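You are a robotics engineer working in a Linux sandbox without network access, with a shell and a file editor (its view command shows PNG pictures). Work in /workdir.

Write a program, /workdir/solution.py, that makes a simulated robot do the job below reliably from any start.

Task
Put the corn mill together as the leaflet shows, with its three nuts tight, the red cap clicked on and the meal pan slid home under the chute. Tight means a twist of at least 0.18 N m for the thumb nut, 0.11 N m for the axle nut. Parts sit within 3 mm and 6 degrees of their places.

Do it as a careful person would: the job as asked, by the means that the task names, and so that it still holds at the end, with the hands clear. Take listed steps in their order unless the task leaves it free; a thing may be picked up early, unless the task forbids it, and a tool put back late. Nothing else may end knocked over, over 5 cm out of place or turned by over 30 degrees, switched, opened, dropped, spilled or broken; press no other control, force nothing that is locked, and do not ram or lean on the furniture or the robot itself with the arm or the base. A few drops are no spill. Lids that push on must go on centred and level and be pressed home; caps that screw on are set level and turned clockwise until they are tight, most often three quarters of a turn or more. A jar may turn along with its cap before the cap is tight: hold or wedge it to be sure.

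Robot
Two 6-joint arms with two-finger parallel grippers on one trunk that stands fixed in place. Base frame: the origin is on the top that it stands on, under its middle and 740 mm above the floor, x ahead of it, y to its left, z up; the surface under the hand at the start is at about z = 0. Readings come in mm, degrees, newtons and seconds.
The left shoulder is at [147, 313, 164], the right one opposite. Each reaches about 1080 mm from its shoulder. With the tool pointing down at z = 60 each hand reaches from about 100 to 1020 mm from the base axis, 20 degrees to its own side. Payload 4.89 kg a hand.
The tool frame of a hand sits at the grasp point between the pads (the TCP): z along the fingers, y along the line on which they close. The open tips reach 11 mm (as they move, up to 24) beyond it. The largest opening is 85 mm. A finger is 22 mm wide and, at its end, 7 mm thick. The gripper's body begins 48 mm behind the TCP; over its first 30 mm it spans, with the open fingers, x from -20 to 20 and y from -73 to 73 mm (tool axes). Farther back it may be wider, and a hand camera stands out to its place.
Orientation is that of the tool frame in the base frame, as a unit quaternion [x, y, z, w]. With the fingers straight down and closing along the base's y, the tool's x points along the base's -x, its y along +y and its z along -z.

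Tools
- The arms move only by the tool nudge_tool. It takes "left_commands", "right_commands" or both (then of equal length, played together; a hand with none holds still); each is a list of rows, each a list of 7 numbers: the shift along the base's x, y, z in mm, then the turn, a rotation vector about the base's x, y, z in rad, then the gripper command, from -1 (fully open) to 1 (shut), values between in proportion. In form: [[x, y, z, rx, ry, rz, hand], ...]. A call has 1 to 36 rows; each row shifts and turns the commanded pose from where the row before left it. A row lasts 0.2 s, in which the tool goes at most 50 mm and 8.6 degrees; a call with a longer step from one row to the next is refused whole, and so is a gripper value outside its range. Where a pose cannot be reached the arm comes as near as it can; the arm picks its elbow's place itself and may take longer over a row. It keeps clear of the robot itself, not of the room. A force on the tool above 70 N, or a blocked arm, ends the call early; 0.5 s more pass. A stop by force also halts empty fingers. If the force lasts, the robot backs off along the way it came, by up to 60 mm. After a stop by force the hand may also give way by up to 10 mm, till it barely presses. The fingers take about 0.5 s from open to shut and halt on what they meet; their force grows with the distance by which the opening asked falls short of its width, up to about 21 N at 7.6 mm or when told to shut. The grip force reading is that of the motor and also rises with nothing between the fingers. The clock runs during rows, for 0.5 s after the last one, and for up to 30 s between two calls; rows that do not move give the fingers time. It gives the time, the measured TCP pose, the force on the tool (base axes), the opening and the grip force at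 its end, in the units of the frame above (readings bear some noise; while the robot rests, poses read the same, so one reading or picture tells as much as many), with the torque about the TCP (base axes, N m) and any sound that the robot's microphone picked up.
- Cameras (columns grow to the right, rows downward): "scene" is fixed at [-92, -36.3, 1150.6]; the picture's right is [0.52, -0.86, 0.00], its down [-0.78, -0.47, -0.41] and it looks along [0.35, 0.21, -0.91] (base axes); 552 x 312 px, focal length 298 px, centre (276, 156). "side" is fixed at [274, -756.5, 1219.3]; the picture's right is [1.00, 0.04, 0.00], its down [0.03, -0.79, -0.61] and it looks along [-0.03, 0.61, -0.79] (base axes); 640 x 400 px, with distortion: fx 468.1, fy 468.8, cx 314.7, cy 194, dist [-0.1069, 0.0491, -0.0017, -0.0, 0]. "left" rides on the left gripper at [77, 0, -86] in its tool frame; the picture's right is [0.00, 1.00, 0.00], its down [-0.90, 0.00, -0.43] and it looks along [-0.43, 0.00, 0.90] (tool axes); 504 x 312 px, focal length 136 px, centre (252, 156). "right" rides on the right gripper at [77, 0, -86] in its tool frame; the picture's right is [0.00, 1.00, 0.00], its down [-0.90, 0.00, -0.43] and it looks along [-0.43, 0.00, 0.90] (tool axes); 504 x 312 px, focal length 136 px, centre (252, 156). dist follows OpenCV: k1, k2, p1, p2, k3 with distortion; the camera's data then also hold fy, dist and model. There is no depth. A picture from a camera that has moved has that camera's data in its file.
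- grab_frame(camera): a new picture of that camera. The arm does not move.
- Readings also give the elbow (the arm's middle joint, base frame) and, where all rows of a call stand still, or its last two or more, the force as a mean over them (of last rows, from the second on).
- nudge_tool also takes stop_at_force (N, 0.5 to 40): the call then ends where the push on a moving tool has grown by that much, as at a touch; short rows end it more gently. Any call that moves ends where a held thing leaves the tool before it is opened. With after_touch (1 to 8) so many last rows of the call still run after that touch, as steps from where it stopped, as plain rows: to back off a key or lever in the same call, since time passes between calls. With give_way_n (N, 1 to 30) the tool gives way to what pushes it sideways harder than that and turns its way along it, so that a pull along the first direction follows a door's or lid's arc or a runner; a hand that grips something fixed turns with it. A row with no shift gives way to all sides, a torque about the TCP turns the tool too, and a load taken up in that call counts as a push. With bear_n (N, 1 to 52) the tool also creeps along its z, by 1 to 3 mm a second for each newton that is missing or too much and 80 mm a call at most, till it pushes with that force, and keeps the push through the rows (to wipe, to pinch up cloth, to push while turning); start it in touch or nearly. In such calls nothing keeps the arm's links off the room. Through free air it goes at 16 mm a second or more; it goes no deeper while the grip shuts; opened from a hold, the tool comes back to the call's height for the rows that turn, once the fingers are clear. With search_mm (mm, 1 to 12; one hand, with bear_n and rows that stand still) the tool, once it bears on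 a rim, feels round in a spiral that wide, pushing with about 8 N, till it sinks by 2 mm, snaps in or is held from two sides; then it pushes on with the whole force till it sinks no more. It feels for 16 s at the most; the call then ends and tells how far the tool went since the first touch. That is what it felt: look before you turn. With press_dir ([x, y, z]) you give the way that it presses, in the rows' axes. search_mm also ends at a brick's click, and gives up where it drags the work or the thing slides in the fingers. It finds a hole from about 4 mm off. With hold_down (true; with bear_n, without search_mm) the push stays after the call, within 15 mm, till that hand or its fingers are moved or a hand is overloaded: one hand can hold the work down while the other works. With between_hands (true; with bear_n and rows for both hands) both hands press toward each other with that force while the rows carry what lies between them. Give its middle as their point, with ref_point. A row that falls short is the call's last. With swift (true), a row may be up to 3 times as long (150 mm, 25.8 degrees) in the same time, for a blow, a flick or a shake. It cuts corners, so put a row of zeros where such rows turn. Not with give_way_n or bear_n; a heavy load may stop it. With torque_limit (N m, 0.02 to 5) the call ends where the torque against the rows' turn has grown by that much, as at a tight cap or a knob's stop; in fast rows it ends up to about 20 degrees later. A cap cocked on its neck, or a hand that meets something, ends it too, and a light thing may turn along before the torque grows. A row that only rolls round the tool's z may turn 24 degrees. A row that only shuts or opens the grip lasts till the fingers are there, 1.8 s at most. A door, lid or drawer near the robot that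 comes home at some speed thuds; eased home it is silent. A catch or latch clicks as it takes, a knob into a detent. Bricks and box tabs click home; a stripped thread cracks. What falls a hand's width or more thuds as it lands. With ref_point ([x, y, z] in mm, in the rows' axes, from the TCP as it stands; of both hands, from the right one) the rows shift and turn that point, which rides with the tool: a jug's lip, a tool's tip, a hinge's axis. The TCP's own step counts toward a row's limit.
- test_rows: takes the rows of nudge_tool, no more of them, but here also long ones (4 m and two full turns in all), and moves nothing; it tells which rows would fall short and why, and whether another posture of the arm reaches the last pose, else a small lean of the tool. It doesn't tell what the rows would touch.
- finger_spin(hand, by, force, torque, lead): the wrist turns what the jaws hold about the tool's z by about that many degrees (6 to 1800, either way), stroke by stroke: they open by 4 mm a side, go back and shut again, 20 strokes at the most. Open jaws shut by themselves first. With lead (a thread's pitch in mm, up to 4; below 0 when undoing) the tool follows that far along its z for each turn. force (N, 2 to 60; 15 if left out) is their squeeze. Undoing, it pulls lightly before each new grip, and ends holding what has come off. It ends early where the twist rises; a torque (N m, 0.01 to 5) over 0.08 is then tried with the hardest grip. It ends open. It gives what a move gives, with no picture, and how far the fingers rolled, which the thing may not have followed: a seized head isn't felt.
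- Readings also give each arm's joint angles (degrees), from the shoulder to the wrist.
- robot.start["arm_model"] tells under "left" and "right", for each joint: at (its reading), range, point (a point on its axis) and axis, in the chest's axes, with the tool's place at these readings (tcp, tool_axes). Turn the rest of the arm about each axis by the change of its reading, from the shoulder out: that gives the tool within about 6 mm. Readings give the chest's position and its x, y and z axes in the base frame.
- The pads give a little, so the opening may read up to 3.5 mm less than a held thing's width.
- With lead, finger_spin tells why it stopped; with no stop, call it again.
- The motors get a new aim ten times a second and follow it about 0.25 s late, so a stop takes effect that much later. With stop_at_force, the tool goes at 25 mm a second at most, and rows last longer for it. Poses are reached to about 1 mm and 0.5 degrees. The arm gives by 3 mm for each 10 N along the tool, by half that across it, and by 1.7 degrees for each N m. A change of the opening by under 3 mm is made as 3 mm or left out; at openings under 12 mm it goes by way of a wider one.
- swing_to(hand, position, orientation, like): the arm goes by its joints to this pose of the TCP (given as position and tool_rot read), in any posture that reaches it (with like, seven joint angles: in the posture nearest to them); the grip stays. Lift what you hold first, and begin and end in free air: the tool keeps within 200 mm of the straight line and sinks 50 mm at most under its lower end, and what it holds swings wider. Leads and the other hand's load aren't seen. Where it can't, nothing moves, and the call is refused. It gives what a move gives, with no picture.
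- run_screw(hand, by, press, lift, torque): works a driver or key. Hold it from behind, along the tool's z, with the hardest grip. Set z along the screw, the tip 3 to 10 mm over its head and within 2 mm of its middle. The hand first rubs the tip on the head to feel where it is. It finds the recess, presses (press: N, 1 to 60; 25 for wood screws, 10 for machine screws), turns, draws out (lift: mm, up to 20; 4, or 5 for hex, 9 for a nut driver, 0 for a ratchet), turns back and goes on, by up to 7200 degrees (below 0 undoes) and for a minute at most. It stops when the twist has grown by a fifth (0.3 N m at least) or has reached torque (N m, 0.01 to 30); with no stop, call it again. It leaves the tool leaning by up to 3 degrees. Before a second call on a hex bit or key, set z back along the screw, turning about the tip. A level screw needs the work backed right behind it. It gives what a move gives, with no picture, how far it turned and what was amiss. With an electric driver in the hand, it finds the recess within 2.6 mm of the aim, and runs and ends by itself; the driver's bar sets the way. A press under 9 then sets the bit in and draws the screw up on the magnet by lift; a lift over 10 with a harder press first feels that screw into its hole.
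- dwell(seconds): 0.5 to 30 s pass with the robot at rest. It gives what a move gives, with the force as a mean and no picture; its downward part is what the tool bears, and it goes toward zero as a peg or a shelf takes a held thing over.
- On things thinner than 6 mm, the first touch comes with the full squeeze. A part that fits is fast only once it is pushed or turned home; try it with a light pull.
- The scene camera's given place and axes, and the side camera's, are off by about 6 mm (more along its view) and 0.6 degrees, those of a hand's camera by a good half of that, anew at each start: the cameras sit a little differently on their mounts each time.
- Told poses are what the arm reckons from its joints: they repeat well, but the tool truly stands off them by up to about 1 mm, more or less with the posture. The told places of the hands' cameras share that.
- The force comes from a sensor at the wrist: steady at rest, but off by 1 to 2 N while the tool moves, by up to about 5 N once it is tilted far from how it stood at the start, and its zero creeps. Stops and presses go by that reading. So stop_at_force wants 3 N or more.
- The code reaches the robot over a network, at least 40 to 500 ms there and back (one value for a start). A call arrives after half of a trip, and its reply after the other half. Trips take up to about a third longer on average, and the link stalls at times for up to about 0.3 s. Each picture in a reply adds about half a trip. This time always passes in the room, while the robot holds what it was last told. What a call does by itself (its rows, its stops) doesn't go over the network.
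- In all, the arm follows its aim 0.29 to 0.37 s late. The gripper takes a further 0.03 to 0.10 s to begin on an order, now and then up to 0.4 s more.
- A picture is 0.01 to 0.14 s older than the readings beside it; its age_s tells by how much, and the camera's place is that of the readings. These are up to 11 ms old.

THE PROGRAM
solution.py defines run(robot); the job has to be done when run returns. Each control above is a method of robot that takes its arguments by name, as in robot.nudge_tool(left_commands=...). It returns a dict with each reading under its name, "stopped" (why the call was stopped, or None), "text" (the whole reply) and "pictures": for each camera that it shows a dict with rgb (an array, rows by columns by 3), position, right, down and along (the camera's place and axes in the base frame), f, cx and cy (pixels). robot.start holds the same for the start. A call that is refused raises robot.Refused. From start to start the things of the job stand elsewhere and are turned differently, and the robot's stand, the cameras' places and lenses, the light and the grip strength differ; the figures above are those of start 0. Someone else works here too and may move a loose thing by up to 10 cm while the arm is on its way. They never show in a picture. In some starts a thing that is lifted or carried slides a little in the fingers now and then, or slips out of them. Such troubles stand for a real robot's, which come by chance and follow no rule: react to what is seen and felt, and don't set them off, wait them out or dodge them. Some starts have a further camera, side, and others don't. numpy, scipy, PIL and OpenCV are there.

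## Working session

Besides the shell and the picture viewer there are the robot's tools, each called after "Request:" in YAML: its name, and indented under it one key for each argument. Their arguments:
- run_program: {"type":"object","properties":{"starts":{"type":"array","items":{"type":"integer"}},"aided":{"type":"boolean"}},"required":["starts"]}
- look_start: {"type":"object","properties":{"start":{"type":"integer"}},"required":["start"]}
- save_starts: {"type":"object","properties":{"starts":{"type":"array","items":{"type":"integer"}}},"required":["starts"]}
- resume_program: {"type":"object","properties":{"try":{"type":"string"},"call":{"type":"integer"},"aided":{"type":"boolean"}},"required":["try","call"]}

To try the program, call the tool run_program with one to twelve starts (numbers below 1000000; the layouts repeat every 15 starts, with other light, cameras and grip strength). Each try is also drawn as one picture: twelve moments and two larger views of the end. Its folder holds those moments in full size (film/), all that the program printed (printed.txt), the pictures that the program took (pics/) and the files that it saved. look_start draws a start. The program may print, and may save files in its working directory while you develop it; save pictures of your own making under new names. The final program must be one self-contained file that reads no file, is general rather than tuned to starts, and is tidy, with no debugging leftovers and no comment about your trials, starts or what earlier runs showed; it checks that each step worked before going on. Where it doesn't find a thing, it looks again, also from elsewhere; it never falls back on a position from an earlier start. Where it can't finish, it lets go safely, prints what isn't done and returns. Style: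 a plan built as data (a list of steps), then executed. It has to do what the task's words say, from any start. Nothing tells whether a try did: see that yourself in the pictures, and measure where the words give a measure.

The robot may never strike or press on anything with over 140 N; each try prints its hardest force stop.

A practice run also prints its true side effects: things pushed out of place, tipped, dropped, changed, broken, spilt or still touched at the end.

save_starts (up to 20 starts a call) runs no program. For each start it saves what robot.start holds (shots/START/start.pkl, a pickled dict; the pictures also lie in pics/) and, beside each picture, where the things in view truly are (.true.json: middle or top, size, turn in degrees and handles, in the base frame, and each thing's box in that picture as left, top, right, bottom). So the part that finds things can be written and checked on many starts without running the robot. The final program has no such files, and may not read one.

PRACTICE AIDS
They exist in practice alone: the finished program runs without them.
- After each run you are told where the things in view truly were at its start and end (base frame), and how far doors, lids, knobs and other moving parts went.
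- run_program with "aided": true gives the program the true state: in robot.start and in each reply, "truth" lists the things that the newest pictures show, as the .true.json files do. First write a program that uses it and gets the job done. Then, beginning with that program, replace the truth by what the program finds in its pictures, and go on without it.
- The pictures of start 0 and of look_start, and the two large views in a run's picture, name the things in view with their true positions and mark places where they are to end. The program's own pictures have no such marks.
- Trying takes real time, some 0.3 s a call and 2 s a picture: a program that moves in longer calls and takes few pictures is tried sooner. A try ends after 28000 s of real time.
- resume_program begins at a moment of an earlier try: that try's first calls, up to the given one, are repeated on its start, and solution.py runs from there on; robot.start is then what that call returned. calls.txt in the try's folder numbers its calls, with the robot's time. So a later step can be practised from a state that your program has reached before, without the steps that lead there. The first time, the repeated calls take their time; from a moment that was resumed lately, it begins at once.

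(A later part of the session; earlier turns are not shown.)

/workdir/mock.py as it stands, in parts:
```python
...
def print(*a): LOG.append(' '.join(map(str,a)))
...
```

Request:
run_program:
  starts: [70,71,72,73,74,75,76,77,78,79]
  aided: true

```text
start 70: the program ran to its end; ended at 1743 s after 696 calls; force stops 0; side effects: cmill nut0 was dropped, not set down; cmill sleeve was dropped, not set down; picture: runs/034_start70/film.png
truly, at the start (base frame, mm): thrust ring middle [359.0, 154.0, 4.0], turned -168.0 degrees; square drive sleeve middle [336.0, 375.0, 50.0], turned 148.0 degrees; cone burr middle [259.0, 158.0, 12.0], turned -77.0 degrees; feed worm middle [516.0, 357.0, 19.0], turned 141.0 degrees; burr ring middle [59.0, 220.0, 6.0], turned -66.0 degrees; corn hopper middle [406.0, -329.0, 28.0], turned -15.0 degrees; stud spacer middle [430.0, 29.0, 4.0], turned 72.0 degrees; stud spacer middle [315.0, -154.0, 4.0], turned -94.0 degrees; spacing collar middle [128.0, -21.0, 8.0], turned 52.0 degrees; mill crank middle [472.0, 171.0, 29.0], turned 82.0 degrees; crank grip middle [383.0, -210.0, 20.0], turned 174.0 degrees; meal pan middle [205.0, -237.0, 16.0], turned -91.0 degrees; thumb nut middle [409.0, -91.0, 8.0], turned -136.0 degrees; thumb nut middle [324.0, -447.0, 8.0], turned -152.0 degrees; grip cap middle [209.0, -356.0, 7.0], turned -12.0 degrees; axle nut middle [256.0, -142.0, 10.0], turned -55.0 degrees
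truly, at the end (base frame, mm): thrust ring middle [360.0, 156.0, 4.0], turned -122.0 degrees; square drive sleeve middle [347.0, 119.0, 50.0], turned 0.0 degrees; cone burr middle [259.0, 158.0, 12.0], turned -77.0 degrees; feed worm middle [516.0, 357.0, 19.0], turned 141.0 degrees; burr ring middle [59.0, 220.0, 6.0], turned -66.0 degrees; corn hopper middle [406.0, -329.0, 28.0], turned -15.0 degrees; stud spacer middle [430.0, 29.0, 4.0], turned 72.0 degrees; stud spacer middle [315.0, -154.0, 4.0], turned -94.0 degrees; spacing collar middle [128.0, -21.0, 8.0], turned 52.0 degrees; mill crank middle [472.0, 171.0, 29.0], turned 82.0 degrees; crank grip middle [379.0, -92.0, 14.0], turned 180.0 degrees; meal pan middle [205.0, -237.0, 16.0], turned -91.0 degrees; thumb nut middle [408.0, -91.0, 8.0], turned -102.0 degrees; thumb nut middle [324.0, -447.0, 8.0], turned -152.0 degrees; grip cap middle [374.0, -238.0, 7.0], turned -102.0 degrees; axle nut middle [256.0, -142.0, 10.0], turned -55.0 degrees

start 71: the program ran to its end; ended at 2361 s after 907 calls; force stops 0; side effects: none; picture: runs/034_start71/film.png
truly, at the start (base frame, mm): thrust ring middle [120.0, 42.0, 4.0], turned 175.0 degrees; square drive sleeve middle [444.0, 106.0, 50.0], turned -129.0 degrees; cone burr middle [276.0, 108.0, 12.0], turned -166.0 degrees; feed worm middle [309.0, 485.0, 19.0], turned 14.0 degrees; burr ring middle [322.0, 271.0, 6.0], turned -83.0 degrees; corn hopper middle [448.0, -380.0, 28.0], turned 127.0 degrees; stud spacer middle [156.0, -124.0, 4.0], turned -80.0 degrees; stud spacer middle [184.0, 42.0, 4.0], turned -86.0 degrees; spacing collar middle [204.0, 201.0, 8.0], turned -5.0 degrees; mill crank middle [507.0,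 351.0, 29.0], turned 84.0 degrees; crank grip middle [78.0, -82.0, 20.0], turned 56.0 degrees; meal pan middle [38.0, -181.0, 16.0], turned -129.0 degrees; thumb nut middle [451.0, 17.0, 8.0], turned -109.0 degrees; thumb nut middle [287.0, -469.0, 8.0], turned 58.0 degrees; grip cap middle [253.0, -169.0, 7.0], turned 52.0 degrees; axle nut middle [389.0, -223.0, 10.0], turned -145.0 degrees
truly, at the end (base frame, mm): thrust ring middle [120.0, 42.0, 4.0], turned 175.0 degrees; square drive sleeve middle [450.0, 37.0, 50.0], turned -178.0 degrees; cone burr middle [276.0, 108.0, 12.0], turned -166.0 degrees; feed worm middle [309.0, 485.0, 19.0], turned 14.0 degrees; burr ring middle [322.0, 271.0, 6.0], turned -83.0 degrees; corn hopper middle [448.0, -380.0, 28.0], turned 127.0 degrees; stud spacer middle [156.0, -124.0, 4.0], turned -80.0 degrees; stud spacer middle [184.0, 42.0, 4.0], turned -86.0 degrees; spacing collar middle [204.0, 201.0, 8.0], turned -5.0 degrees; mill crank middle [507.0, 351.0, 29.0], turned 84.0 degrees; crank grip middle [318.0, 274.0, 20.0], turned 121.0 degrees; meal pan middle [38.0, -181.0, 16.0], turned -129.0 degrees; thumb nut middle [288.0, -280.0, 14.0], turned -30.0 degrees; thumb nut middle [290.0, -400.0, 8.0], turned 89.0 degrees; grip cap middle [335.0, -213.0, 7.0], turned -179.0 degrees; axle nut middle [389.0, -223.0, 10.0], turned -145.0 degrees

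start 72: the program ran to its end; ended at 1335 s after 619 calls; force stops 0; side effects: none; picture: runs/034_start72/film.png
truly, at the start (base frame, mm): thrust ring middle [349.0, 78.0, 4.0], turned -129.0 degrees; square drive sleeve middle [123.0, -162.0, 50.0], turned -2.0 degrees; cone burr middle [274.0, 73.0, 12.0], turned 80.0 degrees; feed worm middle [417.0, 201.0, 19.0], turned 54.0 degrees; burr ring middle [81.0, 221.0, 6.0], turned -78.0 degrees; corn hopper middle [390.0, -454.0, 28.0], turned -141.0 degrees; stud spacer middle [468.0, -134.0, 4.0], turned 135.0 degrees; stud spacer middle [382.0, -297.0, 4.0], turned -62.0 degrees; spacing collar middle [420.0, -19.0, 8.0], turned -120.0 degrees; mill crank middle [378.0, 307.0, 29.0], turned 3.0 degrees; crank grip middle [143.0, -586.0, 20.0], turned 18.0 degrees; meal pan middle [186.0, -441.0, 16.0], turned 72.0 degrees; thumb nut middle [448.0, -210.0, 8.0], turned -5.0 degrees; thumb nut middle [172.0, 0.0, 8.0], turned -9.0 degrees; grip cap middle [227.0, -346.0, 7.0], turned 115.0 degrees; axle nut middle [418.0, 71.0, 10.0], turned -153.0 degrees
truly, at the end (base frame, mm): thrust ring middle [349.0, 78.0, 4.0], turned -129.0 degrees; square drive sleeve middle [128.0, -158.0, 50.0], turned 0.0 degrees; cone burr middle [274.0, 73.0, 12.0], turned 80.0 degrees; feed worm middle [417.0, 201.0, 19.0], turned 54.0 degrees; burr ring middle [81.0, 221.0, 6.0], turned -78.0 degrees; corn hopper middle [390.0, -454.0, 28.0], turned -141.0 degrees; stud spacer middle [471.0, -140.0, 4.0], turned 135.0 degrees; stud spacer middle [382.0, -297.0, 4.0], turned -62.0 degrees; spacing collar middle [420.0, -19.0, 8.0], turned -120.0 degrees; mill crank middle [378.0, 307.0,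 29.0], turned 3.0 degrees; crank grip middle [292.0, -280.0, 20.0], turned 87.0 degrees; meal pan middle [186.0, -441.0, 16.0], turned 72.0 degrees; thumb nut middle [454.0, -120.0, 8.0], turned -95.0 degrees; thumb nut middle [123.0, 107.0, 8.0], turned 47.0 degrees; grip cap middle [209.0, -280.0, 7.0], turned 169.0 degrees; axle nut middle [418.0, 71.0, 10.0], turned -153.0 degrees

start 73: the program ran to its end; ended at 1246 s after 617 calls; force stops 0; side effects: none; picture: runs/034_start73/film.png
truly, at the start (base frame, mm): thrust ring middle [159.0, 6.0, 4.0], turned -155.0 degrees; square drive sleeve middle [150.0, 112.0, 50.0], turned 104.0 degrees; cone burr middle [554.0, 317.0, 12.0], turned -49.0 degrees; feed worm middle [121.0, 264.0, 19.0], turned 7.0 degrees; burr ring middle [342.0, 270.0, 6.0], turned -94.0 degrees; corn hopper middle [439.0, -397.0, 28.0], turned -105.0 degrees; stud spacer middle [210.0, -199.0, 4.0], turned 22.0 degrees; stud spacer middle [289.0, 114.0, 4.0], turned -18.0 degrees; spacing collar middle [367.0, 473.0, 8.0], turned -131.0 degrees; mill crank middle [477.0, 308.0, 29.0], turned -88.0 degrees; crank grip middle [183.0, -310.0, 20.0], turned -131.0 degrees; meal pan middle [56.0, -205.0, 16.0], turned -83.0 degrees; thumb nut middle [452.0, 24.0, 8.0], turned -1.0 degrees; thumb nut middle [405.0, -58.0, 8.0], turned 157.0 degrees; grip cap middle [404.0, -161.0, 7.0], turned -76.0 degrees; axle nut middle [368.0, 107.0, 10.0], turned 14.0 degrees
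truly, at the end (base frame, mm): thrust ring middle [159.0, 6.0, 4.0], turned -155.0 degrees; square drive sleeve middle [156.0, 108.0, 50.0], turned 119.0 degrees; cone burr middle [554.0, 317.0, 12.0], turned -49.0 degrees; feed worm middle [121.0, 264.0, 19.0], turned 7.0 degrees; burr ring middle [342.0, 270.0, 6.0], turned -94.0 degrees; corn hopper middle [439.0, -397.0, 28.0], turned -105.0 degrees; stud spacer middle [210.0, -199.0, 4.0], turned 22.0 degrees; stud spacer middle [289.0, 114.0, 4.0], turned -18.0 degrees; spacing collar middle [367.0, 473.0, 8.0], turned -131.0 degrees; mill crank middle [477.0, 308.0, 29.0], turned -88.0 degrees; crank grip middle [501.0, -369.0, 20.0], turned -4.0 degrees; meal pan middle [56.0, -205.0, 16.0], turned -83.0 degrees; thumb nut middle [426.0, 53.0, 8.0], turned -1.0 degrees; thumb nut middle [387.0, -83.0, 14.0], turned 142.0 degrees; grip cap middle [480.0, -112.0, 7.0], turned 139.0 degrees; axle nut middle [368.0, 107.0, 10.0], turned 14.0 degrees

start 74: the program ran to its end; ended at 1457 s after 620 calls; force stops 0; side effects: none; picture: runs/034_start74/film.png
truly, at the start (base frame, mm): thrust ring middle [144.0, -22.0, 4.0], turned 157.0 degrees; square drive sleeve middle [445.0, 110.0, 50.0], turned 84.0 degrees; cone burr middle [444.0, 17.0, 12.0], turned 25.0 degrees; feed worm middle [449.0, 203.0, 19.0], turned -36.0 degrees; burr ring middle [253.0, 133.0, 6.0], turned 3.0 degrees; corn hopper middle [482.0, -406.0, 28.0], turned 17.0 degrees; stud spacer middle [134.0, -104.0, 4.0], turned 95.0 degrees; stud spacer middle [242.0, -206.0, 4.0], turned 164.0 degrees; spacing collar middle [106.0, 172.0, 8.0], turned 72.0 degrees; mill crank middle [491.0, 301.0, 29.0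], turned 172.0 degrees; crank grip middle [277.0, -338.0, 20.0], turned -119.0 degrees; meal pan middle [302.0, -534.0, 16.0], turned -153.0 degrees; thumb nut middle [392.0, -230.0, 8.0], turned 7.0 degrees; thumb nut middle [428.0, -134.0, 8.0], turned 136.0 degrees; grip cap middle [192.0, -336.0, 7.0], turned -129.0 degrees; axle nut middle [155.0, -149.0, 10.0], turned -176.0 degrees
truly, at the end (base frame, mm): thrust ring middle [144.0, -22.0, 4.0], turned 157.0 degrees; square drive sleeve middle [450.0, -140.0, 50.0], turned 178.0 degrees; cone burr middle [451.0, -38.0, 12.0], turned 30.0 degrees; feed worm middle [449.0, 203.0, 19.0], turned -36.0 degrees; burr ring middle [253.0, 133.0, 6.0], turned 3.0 degrees; corn hopper middle [482.0, -406.0, 28.0], turned 17.0 degrees; stud spacer middle [134.0, -104.0, 4.0], turned 95.0 degrees; stud spacer middle [242.0, -206.0, 4.0], turned 164.0 degrees; spacing collar middle [106.0, 172.0, 8.0], turned 72.0 degrees; mill crank middle [491.0, 301.0, 29.0], turned 172.0 degrees; crank grip middle [139.0, -353.0, 14.0], turned -167.0 degrees; meal pan middle [302.0, -534.0, 16.0], turned -153.0 degrees; thumb nut middle [393.0, -230.0, 8.0], turned 6.0 degrees; thumb nut middle [394.0, -86.0, 8.0], turned 111.0 degrees; grip cap middle [424.0, -275.0, 9.0], turned -135.0 degrees; axle nut middle [155.0, -149.0, 10.0], turned -176.0 degrees

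start 75: the program ran to its end; ended at 1360 s after 675 calls; force stops 0; side effects: none; picture: runs/034_start75/film.png
truly, at the start (base frame, mm): thrust ring middle [404.0, 208.0, 4.0], turned 159.0 degrees; square drive sleeve middle [405.0, 29.0, 50.0], turned -20.0 degrees; feed worm middle [92.0, 226.0, 19.0], turned -26.0 degrees; burr ring middle [253.0, 459.0, 6.0], turned -106.0 degrees; corn hopper middle [494.0, -139.0, 28.0], turned -166.0 degrees; stud spacer middle [99.0, 91.0, 4.0], turned -108.0 degrees; stud spacer middle [183.0, 0.0, 4.0], turned 69.0 degrees; spacing collar middle [191.0, 292.0, 8.0], turned -46.0 degrees; mill crank middle [442.0, 479.0, 29.0], turned 18.0 degrees; crank grip middle [78.0, -215.0, 20.0], turned -32.0 degrees; meal pan middle [280.0, -275.0, 16.0], turned 132.0 degrees; thumb nut middle [264.0, 299.0, 8.0], turned -78.0 degrees; thumb nut middle [169.0, -255.0, 8.0], turned -39.0 degrees; grip cap middle [270.0, 2.0, 7.0], turned 57.0 degrees; axle nut middle [367.0, 115.0, 10.0], turned 155.0 degrees; leaflet middle [570.0, 202.0, 133.0], turned -87.0 degrees
truly, at the end (base frame, mm): thrust ring middle [404.0, 208.0, 4.0], turned 159.0 degrees; square drive sleeve middle [400.0, 32.0, 50.0], turned -19.0 degrees; feed worm middle [92.0, 226.0, 19.0], turned -26.0 degrees; burr ring middle [253.0, 459.0, 6.0], turned -106.0 degrees; corn hopper middle [494.0, -139.0, 28.0], turned -166.0 degrees; stud spacer middle [99.0, 91.0, 4.0], turned -108.0 degrees; stud spacer middle [183.0, 0.0, 4.0], turned 69.0 degrees; spacing collar middle [191.0, 292.0, 8.0], turned -46.0 degrees; mill crank middle [442.0, 479.0, 29.0], turned 18.0 degrees; crank grip middle [325.0, -149.0, 20.0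], turned -179.0 degrees; meal pan middle [280.0, -275.0, 16.0], turned 132.0 degrees; thumb nut middle [264.0, 298.0, 8.0], turned -86.0 degrees; thumb nut middle [248.0, -88.0, 8.0], turned -9.0 degrees; grip cap middle [212.0, 8.0, 7.0], turned -124.0 degrees; axle nut middle [367.0, 115.0, 10.0], turned 155.0 degrees; leaflet middle [570.0, 202.0, 133.0], turned -87.0 degrees

start 76: the program ran to its end; ended at 1571 s after 617 calls; force stops 0; side effects: none; picture: runs/034_start76/film.png
truly, at the start (base frame, mm): thrust ring middle [348.0, -9.0, 4.0], turned 115.0 degrees; square drive sleeve middle [460.0, -26.0, 50.0], turned 17.0 degrees; cone burr middle [593.0, 155.0, 12.0], turned 94.0 degrees; feed worm middle [159.0, 337.0, 19.0], turned -38.0 degrees; burr ring middle [303.0, 145.0, 6.0], turned 103.0 degrees; corn hopper middle [331.0, -397.0, 28.0], turned -95.0 degrees; stud spacer middle [444.0, -382.0, 4.0], turned 139.0 degrees; stud spacer middle [434.0, -286.0, 4.0], turned 150.0 degrees; spacing collar middle [94.0, -14.0, 8.0], turned -170.0 degrees; mill crank middle [522.0, 163.0, 29.0], turned -88.0 degrees; crank grip middle [381.0, -249.0, 20.0], turned 77.0 degrees; meal pan middle [183.0, -311.0, 16.0], turned -82.0 degrees; thumb nut middle [130.0, -224.0, 8.0], turned 133.0 degrees; thumb nut middle [108.0, -109.0, 8.0], turned 125.0 degrees; grip cap middle [251.0, -224.0, 7.0], turned -15.0 degrees; axle nut middle [442.0, -168.0, 10.0], turned 111.0 degrees
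truly, at the end (base frame, mm): thrust ring middle [348.0, -9.0, 4.0], turned 115.0 degrees; square drive sleeve middle [459.0, -26.0, 50.0], turned 21.0 degrees; cone burr middle [593.0, 155.0, 12.0], turned 94.0 degrees; feed worm middle [159.0, 337.0, 19.0], turned -38.0 degrees; burr ring middle [303.0, 145.0, 6.0], turned 103.0 degrees; corn hopper middle [331.0, -397.0, 28.0], turned -95.0 degrees; stud spacer middle [434.0, -286.0, 4.0], turned 150.0 degrees; spacing collar middle [94.0, -14.0, 8.0], turned -170.0 degrees; mill crank middle [178.0, 92.0, 29.0], turned 135.0 degrees; crank grip middle [60.0, -123.0, 14.0], turned -72.0 degrees; meal pan middle [183.0, -311.0, 16.0], turned -82.0 degrees; thumb nut middle [122.0, -126.0, 14.0], turned -166.0 degrees; thumb nut middle [412.0, 198.0, 8.0], turned -43.0 degrees; axle nut middle [442.0, -168.0, 10.0], turned 111.0 degrees; leaflet middle [630.0, -165.0, 133.0], turned -87.0 degrees

start 77: the program ran to its end; ended at 3152 s after 1093 calls; force stops 0; side effects: cmill nut0 was dropped, not set down; cmill sleeve was dropped, not set down; cmill nut1 was dropped, not set down; picture: runs/034_start77/film.png
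truly, at the start (base frame, mm): thrust ring middle [79.0, 92.0, 4.0], turned 160.0 degrees; square drive sleeve middle [584.0, 249.0, 50.0], turned 98.0 degrees; cone burr middle [214.0, 437.0, 12.0], turned 10.0 degrees; feed worm middle [427.0, 98.0, 19.0], turned -50.0 degrees; burr ring middle [290.0, 253.0, 6.0], turned -99.0 degrees; corn hopper middle [502.0, -354.0, 28.0], turned 18.0 degrees; stud spacer middle [470.0, -27.0, 4.0], turned 62.0 degrees; stud spacer middle [187.0, 50.0, 4.0], turned -72.0 degrees; spacing collar middle [62.0, 273.0, 8.0], turned -126.0 degrees; mill crank middle [428.0, 299.0, 29.0], turned -94.0 degrees; crank grip middle [203.0, -193.0, 20.0], turned 79.0 degrees; meal pan middle [223.0, -367.0, 16.0], turned 138.0 degrees; thumb nut middle [316.0, -142.0, 8.0], turned -72.0 degrees; thumb nut middle [119.0, -261.0, 8.0], turned -157.0 degrees; grip cap middle [322.0, -206.0, 7.0], turned -51.0 degrees; axle nut middle [123.0, -53.0, 10.0], turned 89.0 degrees
truly, at the end (base frame, mm): thrust ring middle [79.0, 92.0, 4.0], turned 160.0 degrees; square drive sleeve middle [527.0, 154.0, 50.0], turned 89.0 degrees; cone burr middle [214.0, 437.0, 12.0], turned 10.0 degrees; feed worm middle [427.0, 98.0, 19.0], turned -50.0 degrees; burr ring middle [290.0, 253.0, 6.0], turned -99.0 degrees; corn hopper middle [502.0, -354.0, 28.0], turned 18.0 degrees; stud spacer middle [470.0, -27.0, 4.0], turned 62.0 degrees; stud spacer middle [187.0, 50.0, 4.0], turned -72.0 degrees; spacing collar middle [62.0, 273.0, 8.0], turned -126.0 degrees; mill crank middle [428.0, 299.0, 29.0], turned -94.0 degrees; crank grip middle [354.0, -180.0, 20.0], turned 75.0 degrees; meal pan middle [223.0, -367.0, 16.0], turned 138.0 degrees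; thumb nut middle [400.0, -106.0, 14.0], turned -66.0 degrees; thumb nut middle [276.0, -240.0, 8.0], turned -152.0 degrees; grip cap middle [307.0, -69.0, 17.0], turned 11.0 degrees; axle nut middle [123.0, -53.0, 10.0], turned 89.0 degrees

start 78: the program ran to its end; ended at 1413 s after 683 calls; force stops 0; side effects: none; picture: runs/034_start78/film.png
truly, at the start (base frame, mm): thrust ring middle [239.0, 228.0, 4.0], turned -117.0 degrees; square drive sleeve middle [538.0, 159.0, 50.0], turned 65.0 degrees; cone burr middle [127.0, -49.0, 12.0], turned 47.0 degrees; feed worm middle [498.0, 87.0, 19.0], turned 140.0 degrees; burr ring middle [320.0, 94.0, 6.0], turned 22.0 degrees; corn hopper middle [461.0, -480.0, 28.0], turned -15.0 degrees; stud spacer middle [500.0, -158.0, 4.0], turned -71.0 degrees; stud spacer middle [349.0, -238.0, 4.0], turned -167.0 degrees; spacing collar middle [145.0, 214.0, 8.0], turned -160.0 degrees; mill crank middle [397.0, 339.0, 29.0], turned -168.0 degrees; crank grip middle [142.0, -276.0, 20.0], turned 40.0 degrees; meal pan middle [227.0, -521.0, 16.0], turned -111.0 degrees; thumb nut middle [455.0, -264.0, 8.0], turned 172.0 degrees; thumb nut middle [443.0, -120.0, 8.0], turned 85.0 degrees; grip cap middle [322.0, -434.0, 7.0], turned 25.0 degrees; axle nut middle [281.0, -293.0, 10.0], turned 108.0 degrees
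truly, at the end (base frame, mm): thrust ring middle [239.0, 228.0, 4.0], turned -117.0 degrees; square drive sleeve middle [479.0, 26.0, 50.0], turned 33.0 degrees; cone burr middle [127.0, -49.0, 12.0], turned 47.0 degrees; feed worm middle [498.0, 87.0, 19.0], turned 140.0 degrees; burr ring middle [320.0, 94.0, 6.0], turned 22.0 degrees; corn hopper middle [461.0, -480.0, 28.0], turned -15.0 degrees; stud spacer middle [500.0, -158.0, 4.0], turned -71.0 degrees; stud spacer middle [349.0, -238.0, 4.0], turned -167.0 degrees; spacing collar middle [145.0, 214.0, 8.0], turned -160.0 degrees; mill crank middle [397.0, 339.0, 29.0], turned -168.0 degrees; crank grip middle [437.0, 18.0, 14.0], turned 12.0 degrees; meal pan middle [227.0, -521.0, 16.0], turned -111.0 degrees; thumb nut middle [455.0, -264.0, 8.0], turned 172.0 degrees; thumb nut middle [497.0, -43.0, 8.0], turned 46.0 degrees; axle nut middle [281.0, -293.0, 10.0], turned 108.0 degrees; leaflet middle [637.0, -139.0, 133.0], turned -90.0 degrees

start 79: the program ran to its end; ended at 2712 s after 1002 calls; force stops 0; side effects: none; picture: runs/034_start79/film.png
truly, at the start (base frame, mm): thrust ring middle [480.0, 17.0, 4.0], turned -143.0 degrees; square drive sleeve middle [381.0, 364.0, 50.0], turned 155.0 degrees; cone burr middle [96.0, 250.0, 12.0], turned 165.0 degrees; feed worm middle [381.0, 208.0, 19.0], turned -122.0 degrees; burr ring middle [172.0, 547.0, 6.0], turned -174.0 degrees; corn hopper middle [442.0, -308.0, 28.0], turned -109.0 degrees; stud spacer middle [280.0, 233.0, 4.0], turned -26.0 degrees; stud spacer middle [415.0, -89.0, 4.0], turned 42.0 degrees; spacing collar middle [326.0, 305.0, 8.0], turned -73.0 degrees; mill crank middle [502.0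, 408.0, 29.0], turned 38.0 degrees; crank grip middle [252.0, -121.0, 20.0], turned 177.0 degrees; meal pan middle [331.0, -90.0, 16.0], turned -133.0 degrees; thumb nut middle [453.0, 253.0, 8.0], turned -52.0 degrees; thumb nut middle [145.0, -338.0, 8.0], turned 39.0 degrees; grip cap middle [460.0, -47.0, 7.0], turned -19.0 degrees; axle nut middle [421.0, 22.0, 10.0], turned 108.0 degrees
truly, at the end (base frame, mm): thrust ring middle [480.0, 17.0, 4.0], turned -143.0 degrees; square drive sleeve middle [450.0, 100.0, 50.0], turned -120.0 degrees; cone burr middle [96.0, 250.0, 12.0], turned 165.0 degrees; feed worm middle [359.0, 199.0, 19.0], turned -107.0 degrees; burr ring middle [172.0, 547.0, 6.0], turned -174.0 degrees; corn hopper middle [442.0, -308.0, 28.0], turned -109.0 degrees; stud spacer middle [280.0, 233.0, 4.0], turned -26.0 degrees; stud spacer middle [415.0, -89.0, 4.0], turned 42.0 degrees; spacing collar middle [326.0, 305.0, 8.0], turned -73.0 degrees; mill crank middle [502.0, 408.0, 29.0], turned 38.0 degrees; crank grip middle [252.0, -97.0, 14.0], turned 114.0 degrees; meal pan middle [332.0, -89.0, 16.0], turned -133.0 degrees; thumb nut middle [233.0, 298.0, 14.0], turned -30.0 degrees; thumb nut middle [190.0, -232.0, 8.0], turned -75.0 degrees; grip cap middle [242.0, 178.0, 7.0], turned -59.0 degrees; axle nut middle [421.0, 22.0, 10.0], turned 108.0 degrees
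```

```bash
cd /workdir && for d in runs/034*; do echo "== $d"; grep -h 'OK \|STUCK\|CRASH\|!!\|SURVEY' $d/log.txt | grep -v '!! .*dropped' | cut -c1-130; done
```

```text
== runs/034_start70
[469] SURVEY [('burr ring', array([ 58., 220.]), np.float64(0.81)), ('corn hopper', array([ 406., -329.]), np.float64(0.68)), ('mi
[567] SURVEY [('burr ring', array([ 58., 220.]), np.float64(0.81)), ('mill crank', array([469., 154.]), np.float64(0.68)), ('meal 
[664] SURVEY [('burr ring', array([ 58., 220.]), np.float64(0.82)), ('mill crank', array([469., 154.]), np.float64(0.72)), ('corn 
[664] STUCK the grip cap was not found
[1016] OK thumb nut
[1172] SURVEY [('burr ring', array([ 58., 220.]), np.float64(0.78)), ('meal pan', array([ 205., -236.]), np.float64(0.67)), ('mill
[1172] STUCK the crank grip cannot be reached
[1218] !! square drive sleeve: the square drive sleeve did not come up with the hand
[1620] SURVEY [('corn hopper', array([ 406., -329.]), np.float64(0.71)), ('stud spacer', array([ 315., -154.]), np.float64(0.8)), 
[1743] OK square drive sleeve
== runs/034_start71
[122] !! grip cap: the grip cap is not between the fingers
[129] !! grip cap: the grip cap has been moved
[482] OK grip cap
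[846] OK thumb nut
[1188] SURVEY [('burr ring', array([322., 271.]), np.float64(0.83)), ('corn hopper', array([ 448., -380.]), np.float64(0.74)), ('m
[1375] SURVEY [('burr ring', array([322., 271.]), np.float64(0.82)), ('corn hopper', array([ 447., -380.]), np.float64(0.75)), ('m
[1562] SURVEY [('burr ring', array([322., 271.]), np.float64(0.83)), ('mill crank', array([506., 334.]), np.float64(0.75)), ('corn
[1749] SURVEY [('burr ring', array([322., 271.]), np.float64(0.82)), ('mill crank', array([505., 335.]), np.float64(0.76)), ('meal
[1936] SURVEY [('burr ring', array([322., 271.]), np.float64(0.84)), ('stud spacer', array([ 156., -124.]), np.float64(0.85)), ('c
[2123] SURVEY [('burr ring', array([322., 271.]), np.float64(0.82)), ('mill crank', array([505., 335.]), np.float64(0.73)), ('corn
[2123] STUCK the crank grip was not found
[2361] OK square drive sleeve
== runs/034_start72
[665] OK grip cap
[900] OK thumb nut
[1141] OK crank grip
[1283] !! square drive sleeve: the square drive sleeve did not come up with the hand
[1335] OK square drive sleeve
== runs/034_start73
[417] OK grip cap
[497] !! thumb nut: the thumb nut did not come up with the hand
[648] !! thumb nut: the right arm did not arrive: stopped in row 12 (right hand): the held thing left the tool; the commanded pose
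[794] OK thumb nut
[1070] OK crank grip
[1246] OK square drive sleeve
== runs/034_start74
[367] !! grip cap: the upturned grip cap has slid down the fingers
[558] !! grip cap: the fallen grip cap has slid down the fingers
[790] OK grip cap
[1102] OK thumb nut
[1179] STUCK the crank grip cannot be reached
[1457] OK square drive sleeve
== runs/034_start75
[277] !! grip cap: the left arm did not arrive: stopped in row 9 (left hand): the held thing left the tool; the commanded pose is 
[551] OK grip cap
[832] !! thumb nut: the thumb nut is no longer where it was
[909] OK thumb nut
[923] !! crank grip: the crank grip is not between the fingers
[929] !! crank grip: the crank grip has been moved
[1100] !! crank grip: the fingers met something over the fallen crank grip
[1208] OK crank grip
[1360] OK square drive sleeve
== runs/034_start76
[426] OK grip cap
[889] OK thumb nut
[1126] SURVEY [('burr ring', array([304., 144.]), np.float64(0.84)), ('stud spacer', array([ 444., -383.]), np.float64(0.89)), ('m
[1168] !! crank grip: the crank grip has been moved
[1173] !! crank grip: the crank grip is no longer where it was
[1199] !! crank grip: the fallen crank grip is no longer where it was
[1269] SURVEY [('burr ring', array([304., 144.]), np.float64(0.81)), ('stud spacer', array([ 435., -286.]), np.float64(0.9)), ('mi
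[1314] !! crank grip: the crank grip is not between the fingers
[1330] !! crank grip: the crank grip is not between the fingers
[1342] !! crank grip: something is in the way of the crank grip
[1392] !! crank grip: the crank grip has been moved
[1392] STUCK the crank grip could not be fitted
[1571] OK square drive sleeve
== runs/034_start77
[176] !! grip cap: the grip cap is not between the fingers
[182] !! grip cap: the grip cap has been moved
[324] !! grip cap: the right arm did not arrive: stopped in row 15 (right hand): the held thing left the tool; the commanded pose 
[554] SURVEY [('mill crank', array([429., 317.]), np.float64(0.82)), ('corn hopper', array([ 503., -353.]), np.float64(0.81)), ('b
[679] SURVEY [('corn hopper', array([ 503., -353.]), np.float64(0.84)), ('mill crank', array([429., 317.]), np.float64(0.82)), ('b
[890] SURVEY [('corn hopper', array([ 503., -353.]), np.float64(0.83)), ('mill crank', array([429., 316.]), np.float64(0.81)), ('b
[1074] SURVEY [('corn hopper', array([ 503., -354.]), np.float64(0.82)), ('mill crank', array([429., 317.]), np.float64(0.81)), ('
[1258] SURVEY [('burr ring', array([290., 254.]), np.float64(0.81)), ('mill crank', array([429., 317.]), np.float64(0.81)), ('corn
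[1258] STUCK the grip cap was not found
[1449] !! thumb nut: the thumb nut is no longer where it was
[1648] !! thumb nut: something is in the way of the fallen thumb nut
[1795] OK thumb nut
[2009] OK crank grip
[2233] SURVEY [('corn hopper', array([ 503., -354.]), np.float64(0.82)), ('burr ring', array([291., 253.]), np.float64(0.82)), ('m
[2417] SURVEY [('corn hopper', array([ 503., -354.]), np.float64(0.82)), ('burr ring', array([291., 253.]), np.float64(0.81)), ('m
[2601] SURVEY [('corn hopper', array([ 503., -353.]), np.float64(0.82)), ('mill crank', array([429., 316.]), np.float64(0.8)), ('b
[2784] SURVEY [('burr ring', array([290., 253.]), np.float64(0.83)), ('corn hopper', array([ 503., -353.]), np.float64(0.8)), ('mi
[2968] SURVEY [('burr ring', array([290., 253.]), np.float64(0.84)), ('corn hopper', array([ 503., -354.]), np.float64(0.82)), ('m
[3152] SURVEY [('corn hopper', array([ 503., -354.]), np.float64(0.82)), ('mill crank', array([429., 317.]), np.float64(0.8)), ('b
[3152] STUCK the square drive sleeve was not found
== runs/034_start78
[602] OK grip cap
[872] OK thumb nut
[938] !! crank grip: the fallen crank grip is not between the fingers
[948] !! crank grip: the fallen crank grip is not between the fingers
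[955] !! crank grip: the fallen crank grip is no longer where it was
[998] !! crank grip: the fallen crank grip is not between the fingers
[1011] !! crank grip: the fingers met something over the fallen crank grip
[1028] !! crank grip: the fallen crank grip is not between the fingers
[1041] !! crank grip: the fallen crank grip is not between the fingers
[1196] STUCK the crank grip could not be fitted
[1412] OK square drive sleeve
== runs/034_start79
[488] OK grip cap
[766] !! thumb nut: the thumb nut did not come up with the hand
[887] !! thumb nut: the fingers met something over the fallen thumb nut
[1204] !! thumb nut: the thumb nut did not reach the table
[1312] OK thumb nut
[1514] SURVEY [('corn hopper', array([ 441., -309.]), np.float64(0.75)), ('thumb nut', array([ 189., -232.]), np.float64(0.84)), (
[1705] SURVEY [('corn hopper', array([ 441., -309.]), np.float64(0.72)), ('thrust ring', array([480.,  17.]), np.float64(0.81)), (
[1896] SURVEY [('corn hopper', array([ 441., -309.]), np.float64(0.74)), ('thumb nut', array([ 189., -232.]), np.float64(0.81)), (
[2087] SURVEY [('corn hopper', array([ 441., -309.]), np.float64(0.74)), ('thumb nut', array([ 189., -233.]), np.float64(0.83)), (
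[2278] SURVEY [('corn hopper', array([ 441., -309.]), np.float64(0.75)), ('thumb nut', array([ 189., -233.]), np.float64(0.83)), (
[2469] SURVEY [('corn hopper', array([ 441., -309.]), np.float64(0.74)), ('thumb nut', array([ 190., -232.]), np.float64(0.83)), (
[2469] STUCK the crank grip was not found
[2712] OK square drive sleeve
```

```bash
cd /workdir && show(){ echo "== $1"; awk -v a=$2 -v b=$3 '{t=substr($1,2)+0} t>=a&&t<=b' runs/034_start$1/log.txt | grep -v 'SOUND\|lifted' | sed -E "s/np.float(64|32)//g; s/array//g; s/SURVEY.*(\('(fallen )?crank grip[^)]*\)[^)]*\)\)).*/SURVEY \1/; s/SURVEY \[\('[bcm].*/SURVEY none/" | cut -c1-200; }; show 70 1016 1172; show 71 846 1400; show 74 1102 1179; show 76 889 1392; show 78 872 1196; show 79 1312 1710
```

```text
== 70
[1016]   set down thumb nut [408. -90.] lean 0
[1016] OK thumb nut
[1022] PICK crank grip [ 382. -211.] right lean 0 worth 14.2 park 45 call 398
[1034] DROP crank grip row 0 at [ 394. -182.  128.]
[1034] !! crank grip: dropped
[1058] SEARCH [('fallen crank grip', ([ 362., -188.]), 136, (0.63))] true [([362.0, -188.0, 14.0], -131.0, 92)]
[1065] PICK fallen crank grip [ 362. -188.] right lean 45 worth 7.3 park 45 call 421
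[1089]   set down crank grip [470. -40.] lean 45
[1095] PICK crank grip [470. -40.] right lean 0 worth 14.4 park 45 call 437
[1106] DROP crank grip row 0 at [458. -33. 138.]
[1106] !! crank grip: dropped
[1132] SEARCH [] true [([379.0, -92.0, 14.0], 180.0, 88)]
[1172] SURVEY ('fallen crank grip', ([379., -92.]), (0.42))
[1172] STUCK the crank grip cannot be reached
== 71
[846]   set down thumb nut [ 290. -401.] lean 0
[846] OK thumb nut
[852] PICK crank grip [ 77. -81.] left lean 0 worth 13.6 park 10 call 405
[862] DROP crank grip row 1 at [153. -92. 132.]
[862] !! crank grip: dropped
[909] SEARCH [('fallen crank grip', ([127., -83.]), 9, (0.56))] true [([127.0, -83.0, 14.0], 96.0, 88)]
[923] PICK fallen crank grip [127. -83.] left lean 0 worth 11.9 park 10 call 439
[943]   set down fallen crank grip [430. 200.] lean 0
[952] PICK fallen crank grip [430. 200.] left lean 45 worth 13.8 park 10 call 455
[973]   set down crank grip [410. 360.] lean 45
[978] PICK crank grip [410. 360.] left lean 0 worth 13.9 park 10 call 471
[990] DROP crank grip row 3 at [452. 255. 154.]
[990] !! crank grip: dropped
[1034] SEARCH [] true [([318.0, 274.0, 20.0], 121.0, 0)]
[1188] SURVEY none
[1375] SURVEY none
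== 74
[1102]   set down thumb nut [ 392. -230.] lean 1
[1102] OK thumb nut
[1116] PICK crank grip [ 276. -339.] left lean 0 worth 11.4 park 10 call 456
[1130] DROP crank grip row 2 at [ 297. -259.  189.]
[1130] !! crank grip: dropped
[1179] SEARCH [('fallen crank grip', ([ 140., -354.]), 114, (0.52))] true [([139.0, -353.0, 14.0], -167.0, 92)]
[1179] STUCK the crank grip cannot be reached
== 76
[889]   set down thumb nut [411. 198.] lean 0
[889] OK thumb nut
[899] PICK crank grip [ 383. -249.] right lean 0 worth 13.4 park 10 call 342
[912] DROP crank grip row 0 at [ 394. -227.  131.]
[912] !! crank grip: dropped
[933] SEARCH [('crank grip', ([ 382., -316.]), 0, (0.88))] true [([381.0, -315.0, 20.0], -76.0, 180)]
[940] PICK crank grip [ 382. -316.] right lean 0 worth 14.1 park 10 call 364
[953] DROP crank grip row 1 at [ 404. -268.  143.]
[953] !! crank grip: dropped
[974] SEARCH [('crank grip', ([ 339., -263.]), 0, (0.91))] true [([339.0, -263.0, 20.0], 177.0, 0)]
[987] PICK crank grip [ 339. -263.] left lean 0 worth 12.8 park 10 call 387
[1000] DROP crank grip row 0 at [ 356. -242.  129.]
[1000] !! crank grip: dropped
[1024] SEARCH [] true [([60.0, -123.0, 14.0], -72.0, 92)]
[1126] SURVEY ('crank grip', ([ 635., -711.]), (0.41))
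[1168] PICK crank grip [ 635. -711.] right lean 0 worth 13.1 park 10 call 446
[1168] !! crank grip: the crank grip has been moved
[1173] PICK crank grip [ 733. -555.] right lean 0 worth 7.1 park 10 call 450
[1173] !! crank grip: the crank grip is no longer where it was
[1189] SEARCH [('fallen crank grip', ([ 601., -424.]), 91, (0.39))] true [([60.0, -123.0, 14.0], -72.0, 92)]
[1199] PICK fallen crank grip [ 601. -424.] right lean 45 worth 13.6 park 10 call 459
[1199] !! crank grip: the fallen crank grip is no longer where it was
[1226] SEARCH [] true [([60.0, -123.0, 14.0], -72.0, 92)]
[1269] SURVEY ('crank grip', ([513.,  45.]), (0.32))
[1309] PICK crank grip [513.  45.] left lean 10 worth 3.9 park 45 call 495
[1314] !! crank grip: the crank grip is not between the fingers
[1325] PICK crank grip [512.  46.] left lean 10 worth 5.2 park 45 call 503
[1330] !! crank grip: the crank grip is not between the fingers
[1342] PICK crank grip [513.  46.] left lean 17 worth 5.1 park 45 call 511
[1342] !! crank grip: something is in the way of the crank grip
[1359] PICK mill crank [523. 179.] left lean 0 worth 14.1 park 45 call 515
[1386]   set down mill crank [190.  80.] lean 0
[1392] PICK crank grip [517.  46.] left lean 0 worth 8.8 park 45 call 531
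[1392] !! crank grip: the crank grip has been moved
[1392] STUCK the crank grip could not be fitted
== 78
[872]   set down thumb nut [497. -42.] lean 0
[872] OK thumb nut
[892] PICK crank grip [ 142. -276.] left lean 0 worth 11.2 park 160 call 406
[903] DROP crank grip row 0 at [ 176. -267.  120.]
[903] !! crank grip: dropped
[927] SEARCH [('fallen crank grip', ([ 107., -283.]), 9, (0.33))] true [([107.0, -282.0, 14.0], 104.0, 92)]
[934] PICK fallen crank grip [ 107. -283.] left lean 32 worth 13.4 park 160 call 430
[938] !! crank grip: the fallen crank grip is not between the fingers
[945] PICK fallen crank grip [ 105. -284.] left lean 32 worth 13.7 park 160 call 438
[948] !! crank grip: the fallen crank grip is not between the fingers
[955] PICK fallen crank grip [ 105. -284.] left lean 32 worth 13.6 park 160 call 446
[955] !! crank grip: the fallen crank grip is no longer where it was
[979] SEARCH [('fallen crank grip', ([ 106., -283.]), 10, (0.42))] true [([107.0, -282.0, 14.0], 104.0, 92)]
[994] PICK fallen crank grip [ 106. -283.] left lean 17 worth 12.8 park 160 call 460
[998] !! crank grip: the fallen crank grip is not between the fingers
[1008] PICK fallen crank grip [ 106. -283.] left lean 17 worth 14.4 park 160 call 468
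[1011] !! crank grip: the fingers met something over the fallen crank grip
[1024] PICK fallen crank grip [ 106. -283.] left lean 24 worth 14.3 park 160 call 479
[1028] !! crank grip: the fallen crank grip is not between the fingers
[1038] PICK fallen crank grip [ 107. -283.] left lean 17 worth 14.3 park 160 call 487
[1041] !! crank grip: the fallen crank grip is not between the fingers
[1056] PICK fallen crank grip [ 106. -283.] left lean 17 worth 13.9 park 160 call 495
[1074]   set down fallen crank grip [ 190. -260.] lean 17
[1084] PICK fallen crank grip [ 190. -260.] left lean 45 worth 12.8 park 160 call 511
[1105]   set down crank grip [ 450. -360.] lean 45
[1119] PICK crank grip [ 450. -360.] right lean 0 worth 12.1 park 10 call 528
[1129] DROP crank grip row 1 at [ 457. -301.  135.]
[1129] !! crank grip: dropped
[1151] SEARCH [('fallen crank grip', ([ 446., -360.]), 76, (0.72))] true [([446.0, -360.0, 14.0], 162.0, 88)]
[1160] PICK fallen crank grip [ 446. -360.] right lean 45 worth 13.9 park 10 call 551
[1181]   set down crank grip [430.  20.] lean 45
[1186] PICK crank grip [430.  20.] right lean 0 worth 14.4 park 10 call 567
[1196] DROP crank grip row 0 at [432. -10. 134.]
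[1196] !! crank grip: dropped
[1196] STUCK the crank grip could not be fitted
== 79
[1312]   set down thumb nut [ 189. -231.] lean 1
[1312] OK thumb nut
[1316] PICK crank grip [ 252. -120.] left lean 0 worth 14.3 park 160 call 583
[1327] DROP crank grip row 0 at [ 279. -101.  123.]
[1327] !! crank grip: dropped
[1354] SEARCH [] true [([252.0, -97.0, 14.0], 114.0, 92)]
[1514] SURVEY none
[1705] SURVEY none
```

```bash
cd /workdir && show(){ echo "== $1"; awk -v a=$2 -v b=$3 '{t=substr($1,2)+0} t>=a&&t<=b' runs/034_start$1/log.txt | grep -v 'SOUND\|lifted\|!!.*dropped' | sed -E "s/np.float(64|32)//g; s/array//g; s/SURVEY.*(\('(fallen |upturned )?$4[^)]*\)[^)]*\)\)).*/SURVEY \1/; s/SURVEY \[\('[bcm].*/SURVEY none/" | cut -c1-210; }; show 70 0 664 "grip cap"; show 77 250 900 "grip cap";  show 77 2009 2420 "s[ql][ue][ae]"; show 74 290 790 "grip cap"; grep -h INSPECT runs/034*/log.txt | wc -l
```

```text
== 70
[106] prepared {'left': ([309.43, -20.3 ,   0.18]), 'right': ([309.77, -19.61,   0.67])} 16 []
[148] PICK grip cap [ 210. -355.] left lean 0 worth 10.4 park 160 call 52
[163] DROP grip cap row 2 at [ 177. -273.  168.]
[219] SEARCH [('fallen grip cap', ([ 187., -299.]), -2, (0.81))] true [([187.0, -299.0, 7.0], -12.0, 0)]
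[247] INSPECT fallen grip cap [ 187. -299.] -2 v 36 40 -> [('grip cap', ([ 187., -298.]), 0, (0.97))] true [([187.0, -299.0, 7.0], -12.0, 0)]
[267] PICK grip cap [ 187. -298.] left lean 0 worth 10.9 park 160 call 96
[280] DROP grip cap row 3 at [ 297. -210.  172.]
[328] SEARCH [('fallen grip cap', ([ 361., -260.]), -180, (0.62))] true [([362.0, -260.0, 7.0], -102.0, 0)]
[360] INSPECT fallen grip cap [ 361. -260.] -180 v 51 55 -> [('grip cap', ([ 361., -260.]), 0, (0.97))] true [([362.0, -260.0, 7.0], -102.0, 0)]
[366] PICK grip cap [ 361. -260.] right lean 0 worth 14.0 park 45 call 139
[378] DROP grip cap row 1 at [ 388. -212.  156.]
[398] SEARCH [('fallen grip cap', ([ 374., -238.]), 88, (0.71))] true [([374.0, -238.0, 7.0], -102.0, 0)]
[427] INSPECT fallen grip cap [ 374. -238.] 88 v 62 66 -> [] true [([374.0, -238.0, 7.0], -102.0, 0)]
[469] SURVEY ('grip cap', ([ 375., -237.]), (0.65))
[525] INSPECT grip cap [ 375. -237.] 0 v 76 80 -> [] true [([374.0, -238.0, 7.0], -102.0, 0)]
[567] SURVEY ('fallen grip cap', ([ 374., -238.]), (0.59))
[623] INSPECT fallen grip cap [ 374. -238.] -92 v 90 94 -> [] true [([374.0, -238.0, 7.0], -102.0, 0)]
[664] SURVEY ('fallen grip cap', ([ 374., -238.]), (0.62))
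[664] STUCK the grip cap was not found
== 77
[263] PICK upturned grip cap [ 281. -141.] right lean 45 worth 13.7 park 45 call 111
[285]   set down fallen grip cap [ 290. -220.] lean 45
[305] INSPECT fallen grip cap [ 290. -220.] -30 v 48 52 -> [('fallen grip cap', ([ 290., -222.]), -30, (0.97))] true [([289.0, -223.0, 9.0], -116.0, 88)]
[314] PICK fallen grip cap [ 290. -222.] right lean 45 worth 14.0 park 45 call 136
[324] !! grip cap: the right arm did not arrive: stopped in row 15 (right hand): the held thing left the tool; the commanded pose is now the measured one
[345] SEARCH [('fallen grip cap', ([ 258., -160.]), -80, (0.66))] true [([258.0, -161.0, 9.0], -156.0, 88)]
[360] INSPECT fallen grip cap [ 258. -160.] -80 v 59 63 -> [('grip cap', ([ 259., -160.]), 0, (0.97))] true [([258.0, -161.0, 9.0], -156.0, 88)]
[366] PICK grip cap [ 259. -160.] right lean 0 worth 14.4 park 45 call 166
[375] DROP grip cap row 0 at [ 282. -143.  143.]
[401] SEARCH [] true [([307.0, -69.0, 17.0], 11.0, 0)]
[554] SURVEY none
[679] SURVEY ('fallen grip cap', ([ 561., -362.]), (0.32))
[736] INSPECT fallen grip cap [ 561. -362.] -1 v 108 112 -> [] true []
[890] SURVEY none
== 77
[2009]   set down crank grip [ 355. -180.] lean 0
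[2009] OK crank grip
[2017] PICK square drive sleeve [585. 250.] left lean 0 worth 3.8 park 160 call 776
[2029] DROP square drive sleeve row 4 at [545. 178. 179.]
[2076] SEARCH [] true [([527.0, 154.0, 50.0], 89.0, 32)]
[2233] SURVEY none
[2417] SURVEY none
== 74
[292] DROP grip cap row 0 at [ 190. -226.  135.]
[318] SEARCH [('upturned grip cap', ([ 156., -279.]), 0, (0.71))] true [([156.0, -278.0, 7.0], -126.0, 180)]
[349] INSPECT upturned grip cap [ 156. -279.] 0 v 47 51 -> [('upturned grip cap', ([ 157., -277.]), 0, (0.99))] true [([156.0, -278.0, 7.0], -126.0, 180)]
[359] PICK upturned grip cap [ 157. -277.] right lean 45 worth 13.9 park 45 call 133
[367] !! grip cap: the upturned grip cap has slid down the fingers
[380]   set down upturned grip cap [ 158. -277.] lean 45
[386] PICK upturned grip cap [ 158. -277.] right lean 45 worth 14.3 park 45 call 149
[410]   set down fallen grip cap [ 350. -360.] lean 45
[441] INSPECT fallen grip cap [ 350. -360.] -90 v 57 61 -> [('grip cap', ([ 350., -358.]), 0, (0.96))] true [([350.0, -359.0, 9.0], -175.0, 86)]
[448] PICK grip cap [ 350. -358.] right lean 0 worth 14.2 park 45 call 175
[460] DROP grip cap row 3 at [ 399. -266.  176.]
[510] SEARCH [('fallen grip cap', ([ 383., -349.]), -86, (0.72))] true [([383.0, -350.0, 9.0], -171.0, 90)]
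[536] INSPECT fallen grip cap [ 383. -349.] -86 v 72 76 -> [('fallen grip cap', ([ 383., -350.]), -75, (0.97))] true [([383.0, -350.0, 9.0], -171.0, 90)]
[549] PICK fallen grip cap [ 383. -350.] right lean 0 worth 14.6 park 45 call 218
[558] !! grip cap: the fallen grip cap has slid down the fingers
[569]   set down fallen grip cap [ 385. -350.] lean 0
[582] PICK fallen grip cap [ 385. -350.] right lean 0 worth 14.2 park 45 call 233
[604]   set down fallen grip cap [ 430. -300.] lean 0
[623] PICK fallen grip cap [ 430. -300.] left lean 45 worth 3.2 park 160 call 250
[648]   set down grip cap [ 310. -220.] lean 45
[686] INSPECT grip cap [ 310. -220.] 150 v 85 89 -> [('fallen grip cap', ([ 310., -219.]), -120, (0.97))] true [([310.0, -220.0, 7.0], 123.0, 0)]
[706] PICK fallen grip cap [ 310. -219.] left lean 45 worth 7.0 park 160 call 278
[730]   set down grip cap [ 350. -300.] lean 45
[764] INSPECT grip cap [ 350. -300.] -150 v 92 96 -> [('grip cap', ([ 347., -302.]), 0, (0.96))] true [([348.0, -302.0, 9.0], 119.0, 88)]
[771] PICK grip cap [ 347. -302.] right lean 0 worth 14.3 park 45 call 304
[790]   set down grip cap [ 348. -300.] lean 0
[790] OK grip cap
98
```

```bash
cd /workdir && cat > w26.py <<'E'
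# check all inspections in logs against truth
import re,glob,sys,numpy as np
from numpy import array
n=bad=0
for f in sorted(glob.glob(sys.argv[1]+'*/log.txt')):
    for l in open(f):
        if 'INSPECT' not in l: continue
        a,b=l.split('->')[1].split(' true '); R=eval(a); T=eval(b); n+=1
        if not R or not T: print(f[-10:-8],l.strip()[:230]); continue
        k,p,y,m=R[0]; t=min(T,key=lambda t:np.hypot(*(p-t[0][:2])))
        want='upturned' if t[2]>160 else 'fallen' if t[2]>20 else ''
        got=k.split()[0] if k.split()[0] in('upturned','fallen') else ''
        e=np.hypot(*(p-t[0][:2])); ey=(y-t[1]-90+90)%180-90 if want=='fallen' else 0
        if want!=got or e>4 or abs(ey)>15: bad+=1; print(f[-10:-8],l.split(']')[0],k,p,y,m,t,'BAD')
print(n,bad)
E
python w26.py runs/034
```

```text
70 [427] INSPECT fallen grip cap [ 374. -238.] 88 v 62 66 -> [] true [([374.0, -238.0, 7.0], -102.0, 0)]
70 [525] INSPECT grip cap [ 375. -237.] 0 v 76 80 -> [] true [([374.0, -238.0, 7.0], -102.0, 0)]
70 [623] INSPECT fallen grip cap [ 374. -238.] -92 v 90 94 -> [] true [([374.0, -238.0, 7.0], -102.0, 0)]
74 [441 grip cap [ 350. -358.] 0 0.96 ([350.0, -359.0, 9.0], -175.0, 86) BAD
74 [686 fallen grip cap [ 310. -219.] -120 0.97 ([310.0, -220.0, 7.0], 123.0, 0) BAD
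74 [764 grip cap [ 347. -302.] 0 0.96 ([348.0, -302.0, 9.0], 119.0, 88) BAD
75 [256 fallen grip cap [273.   6.] -75 0.89 ([274.0, 6.0, 7.0], 58.0, 0) BAD
75 [820 thumb nut [248. -96.] 0 0.84 ([249.0, -89.0, 8.0], -9.0, 0) BAD
75 [878 thumb nut [248. -95.] 0 0.91 ([249.0, -89.0, 8.0], -9.0, 0) BAD
77 [360 grip cap [ 259. -160.] 0 0.97 ([258.0, -161.0, 9.0], -156.0, 88) BAD
77 [736] INSPECT fallen grip cap [ 561. -362.] -1 v 108 112 -> [] true []
77 [1566 fallen thumb nut [ 405. -104.] 15 0.95 ([400.0, -106.0, 14.0], -66.0, 90) BAD
79 [245 grip cap [449. 101.] 0 0.97 ([449.0, 101.0, 9.0], 3.0, 88) BAD
79 [358 grip cap [250. 320.] 0 0.98 ([250.0, 320.0, 9.0], 156.0, 88) BAD
98 10
```

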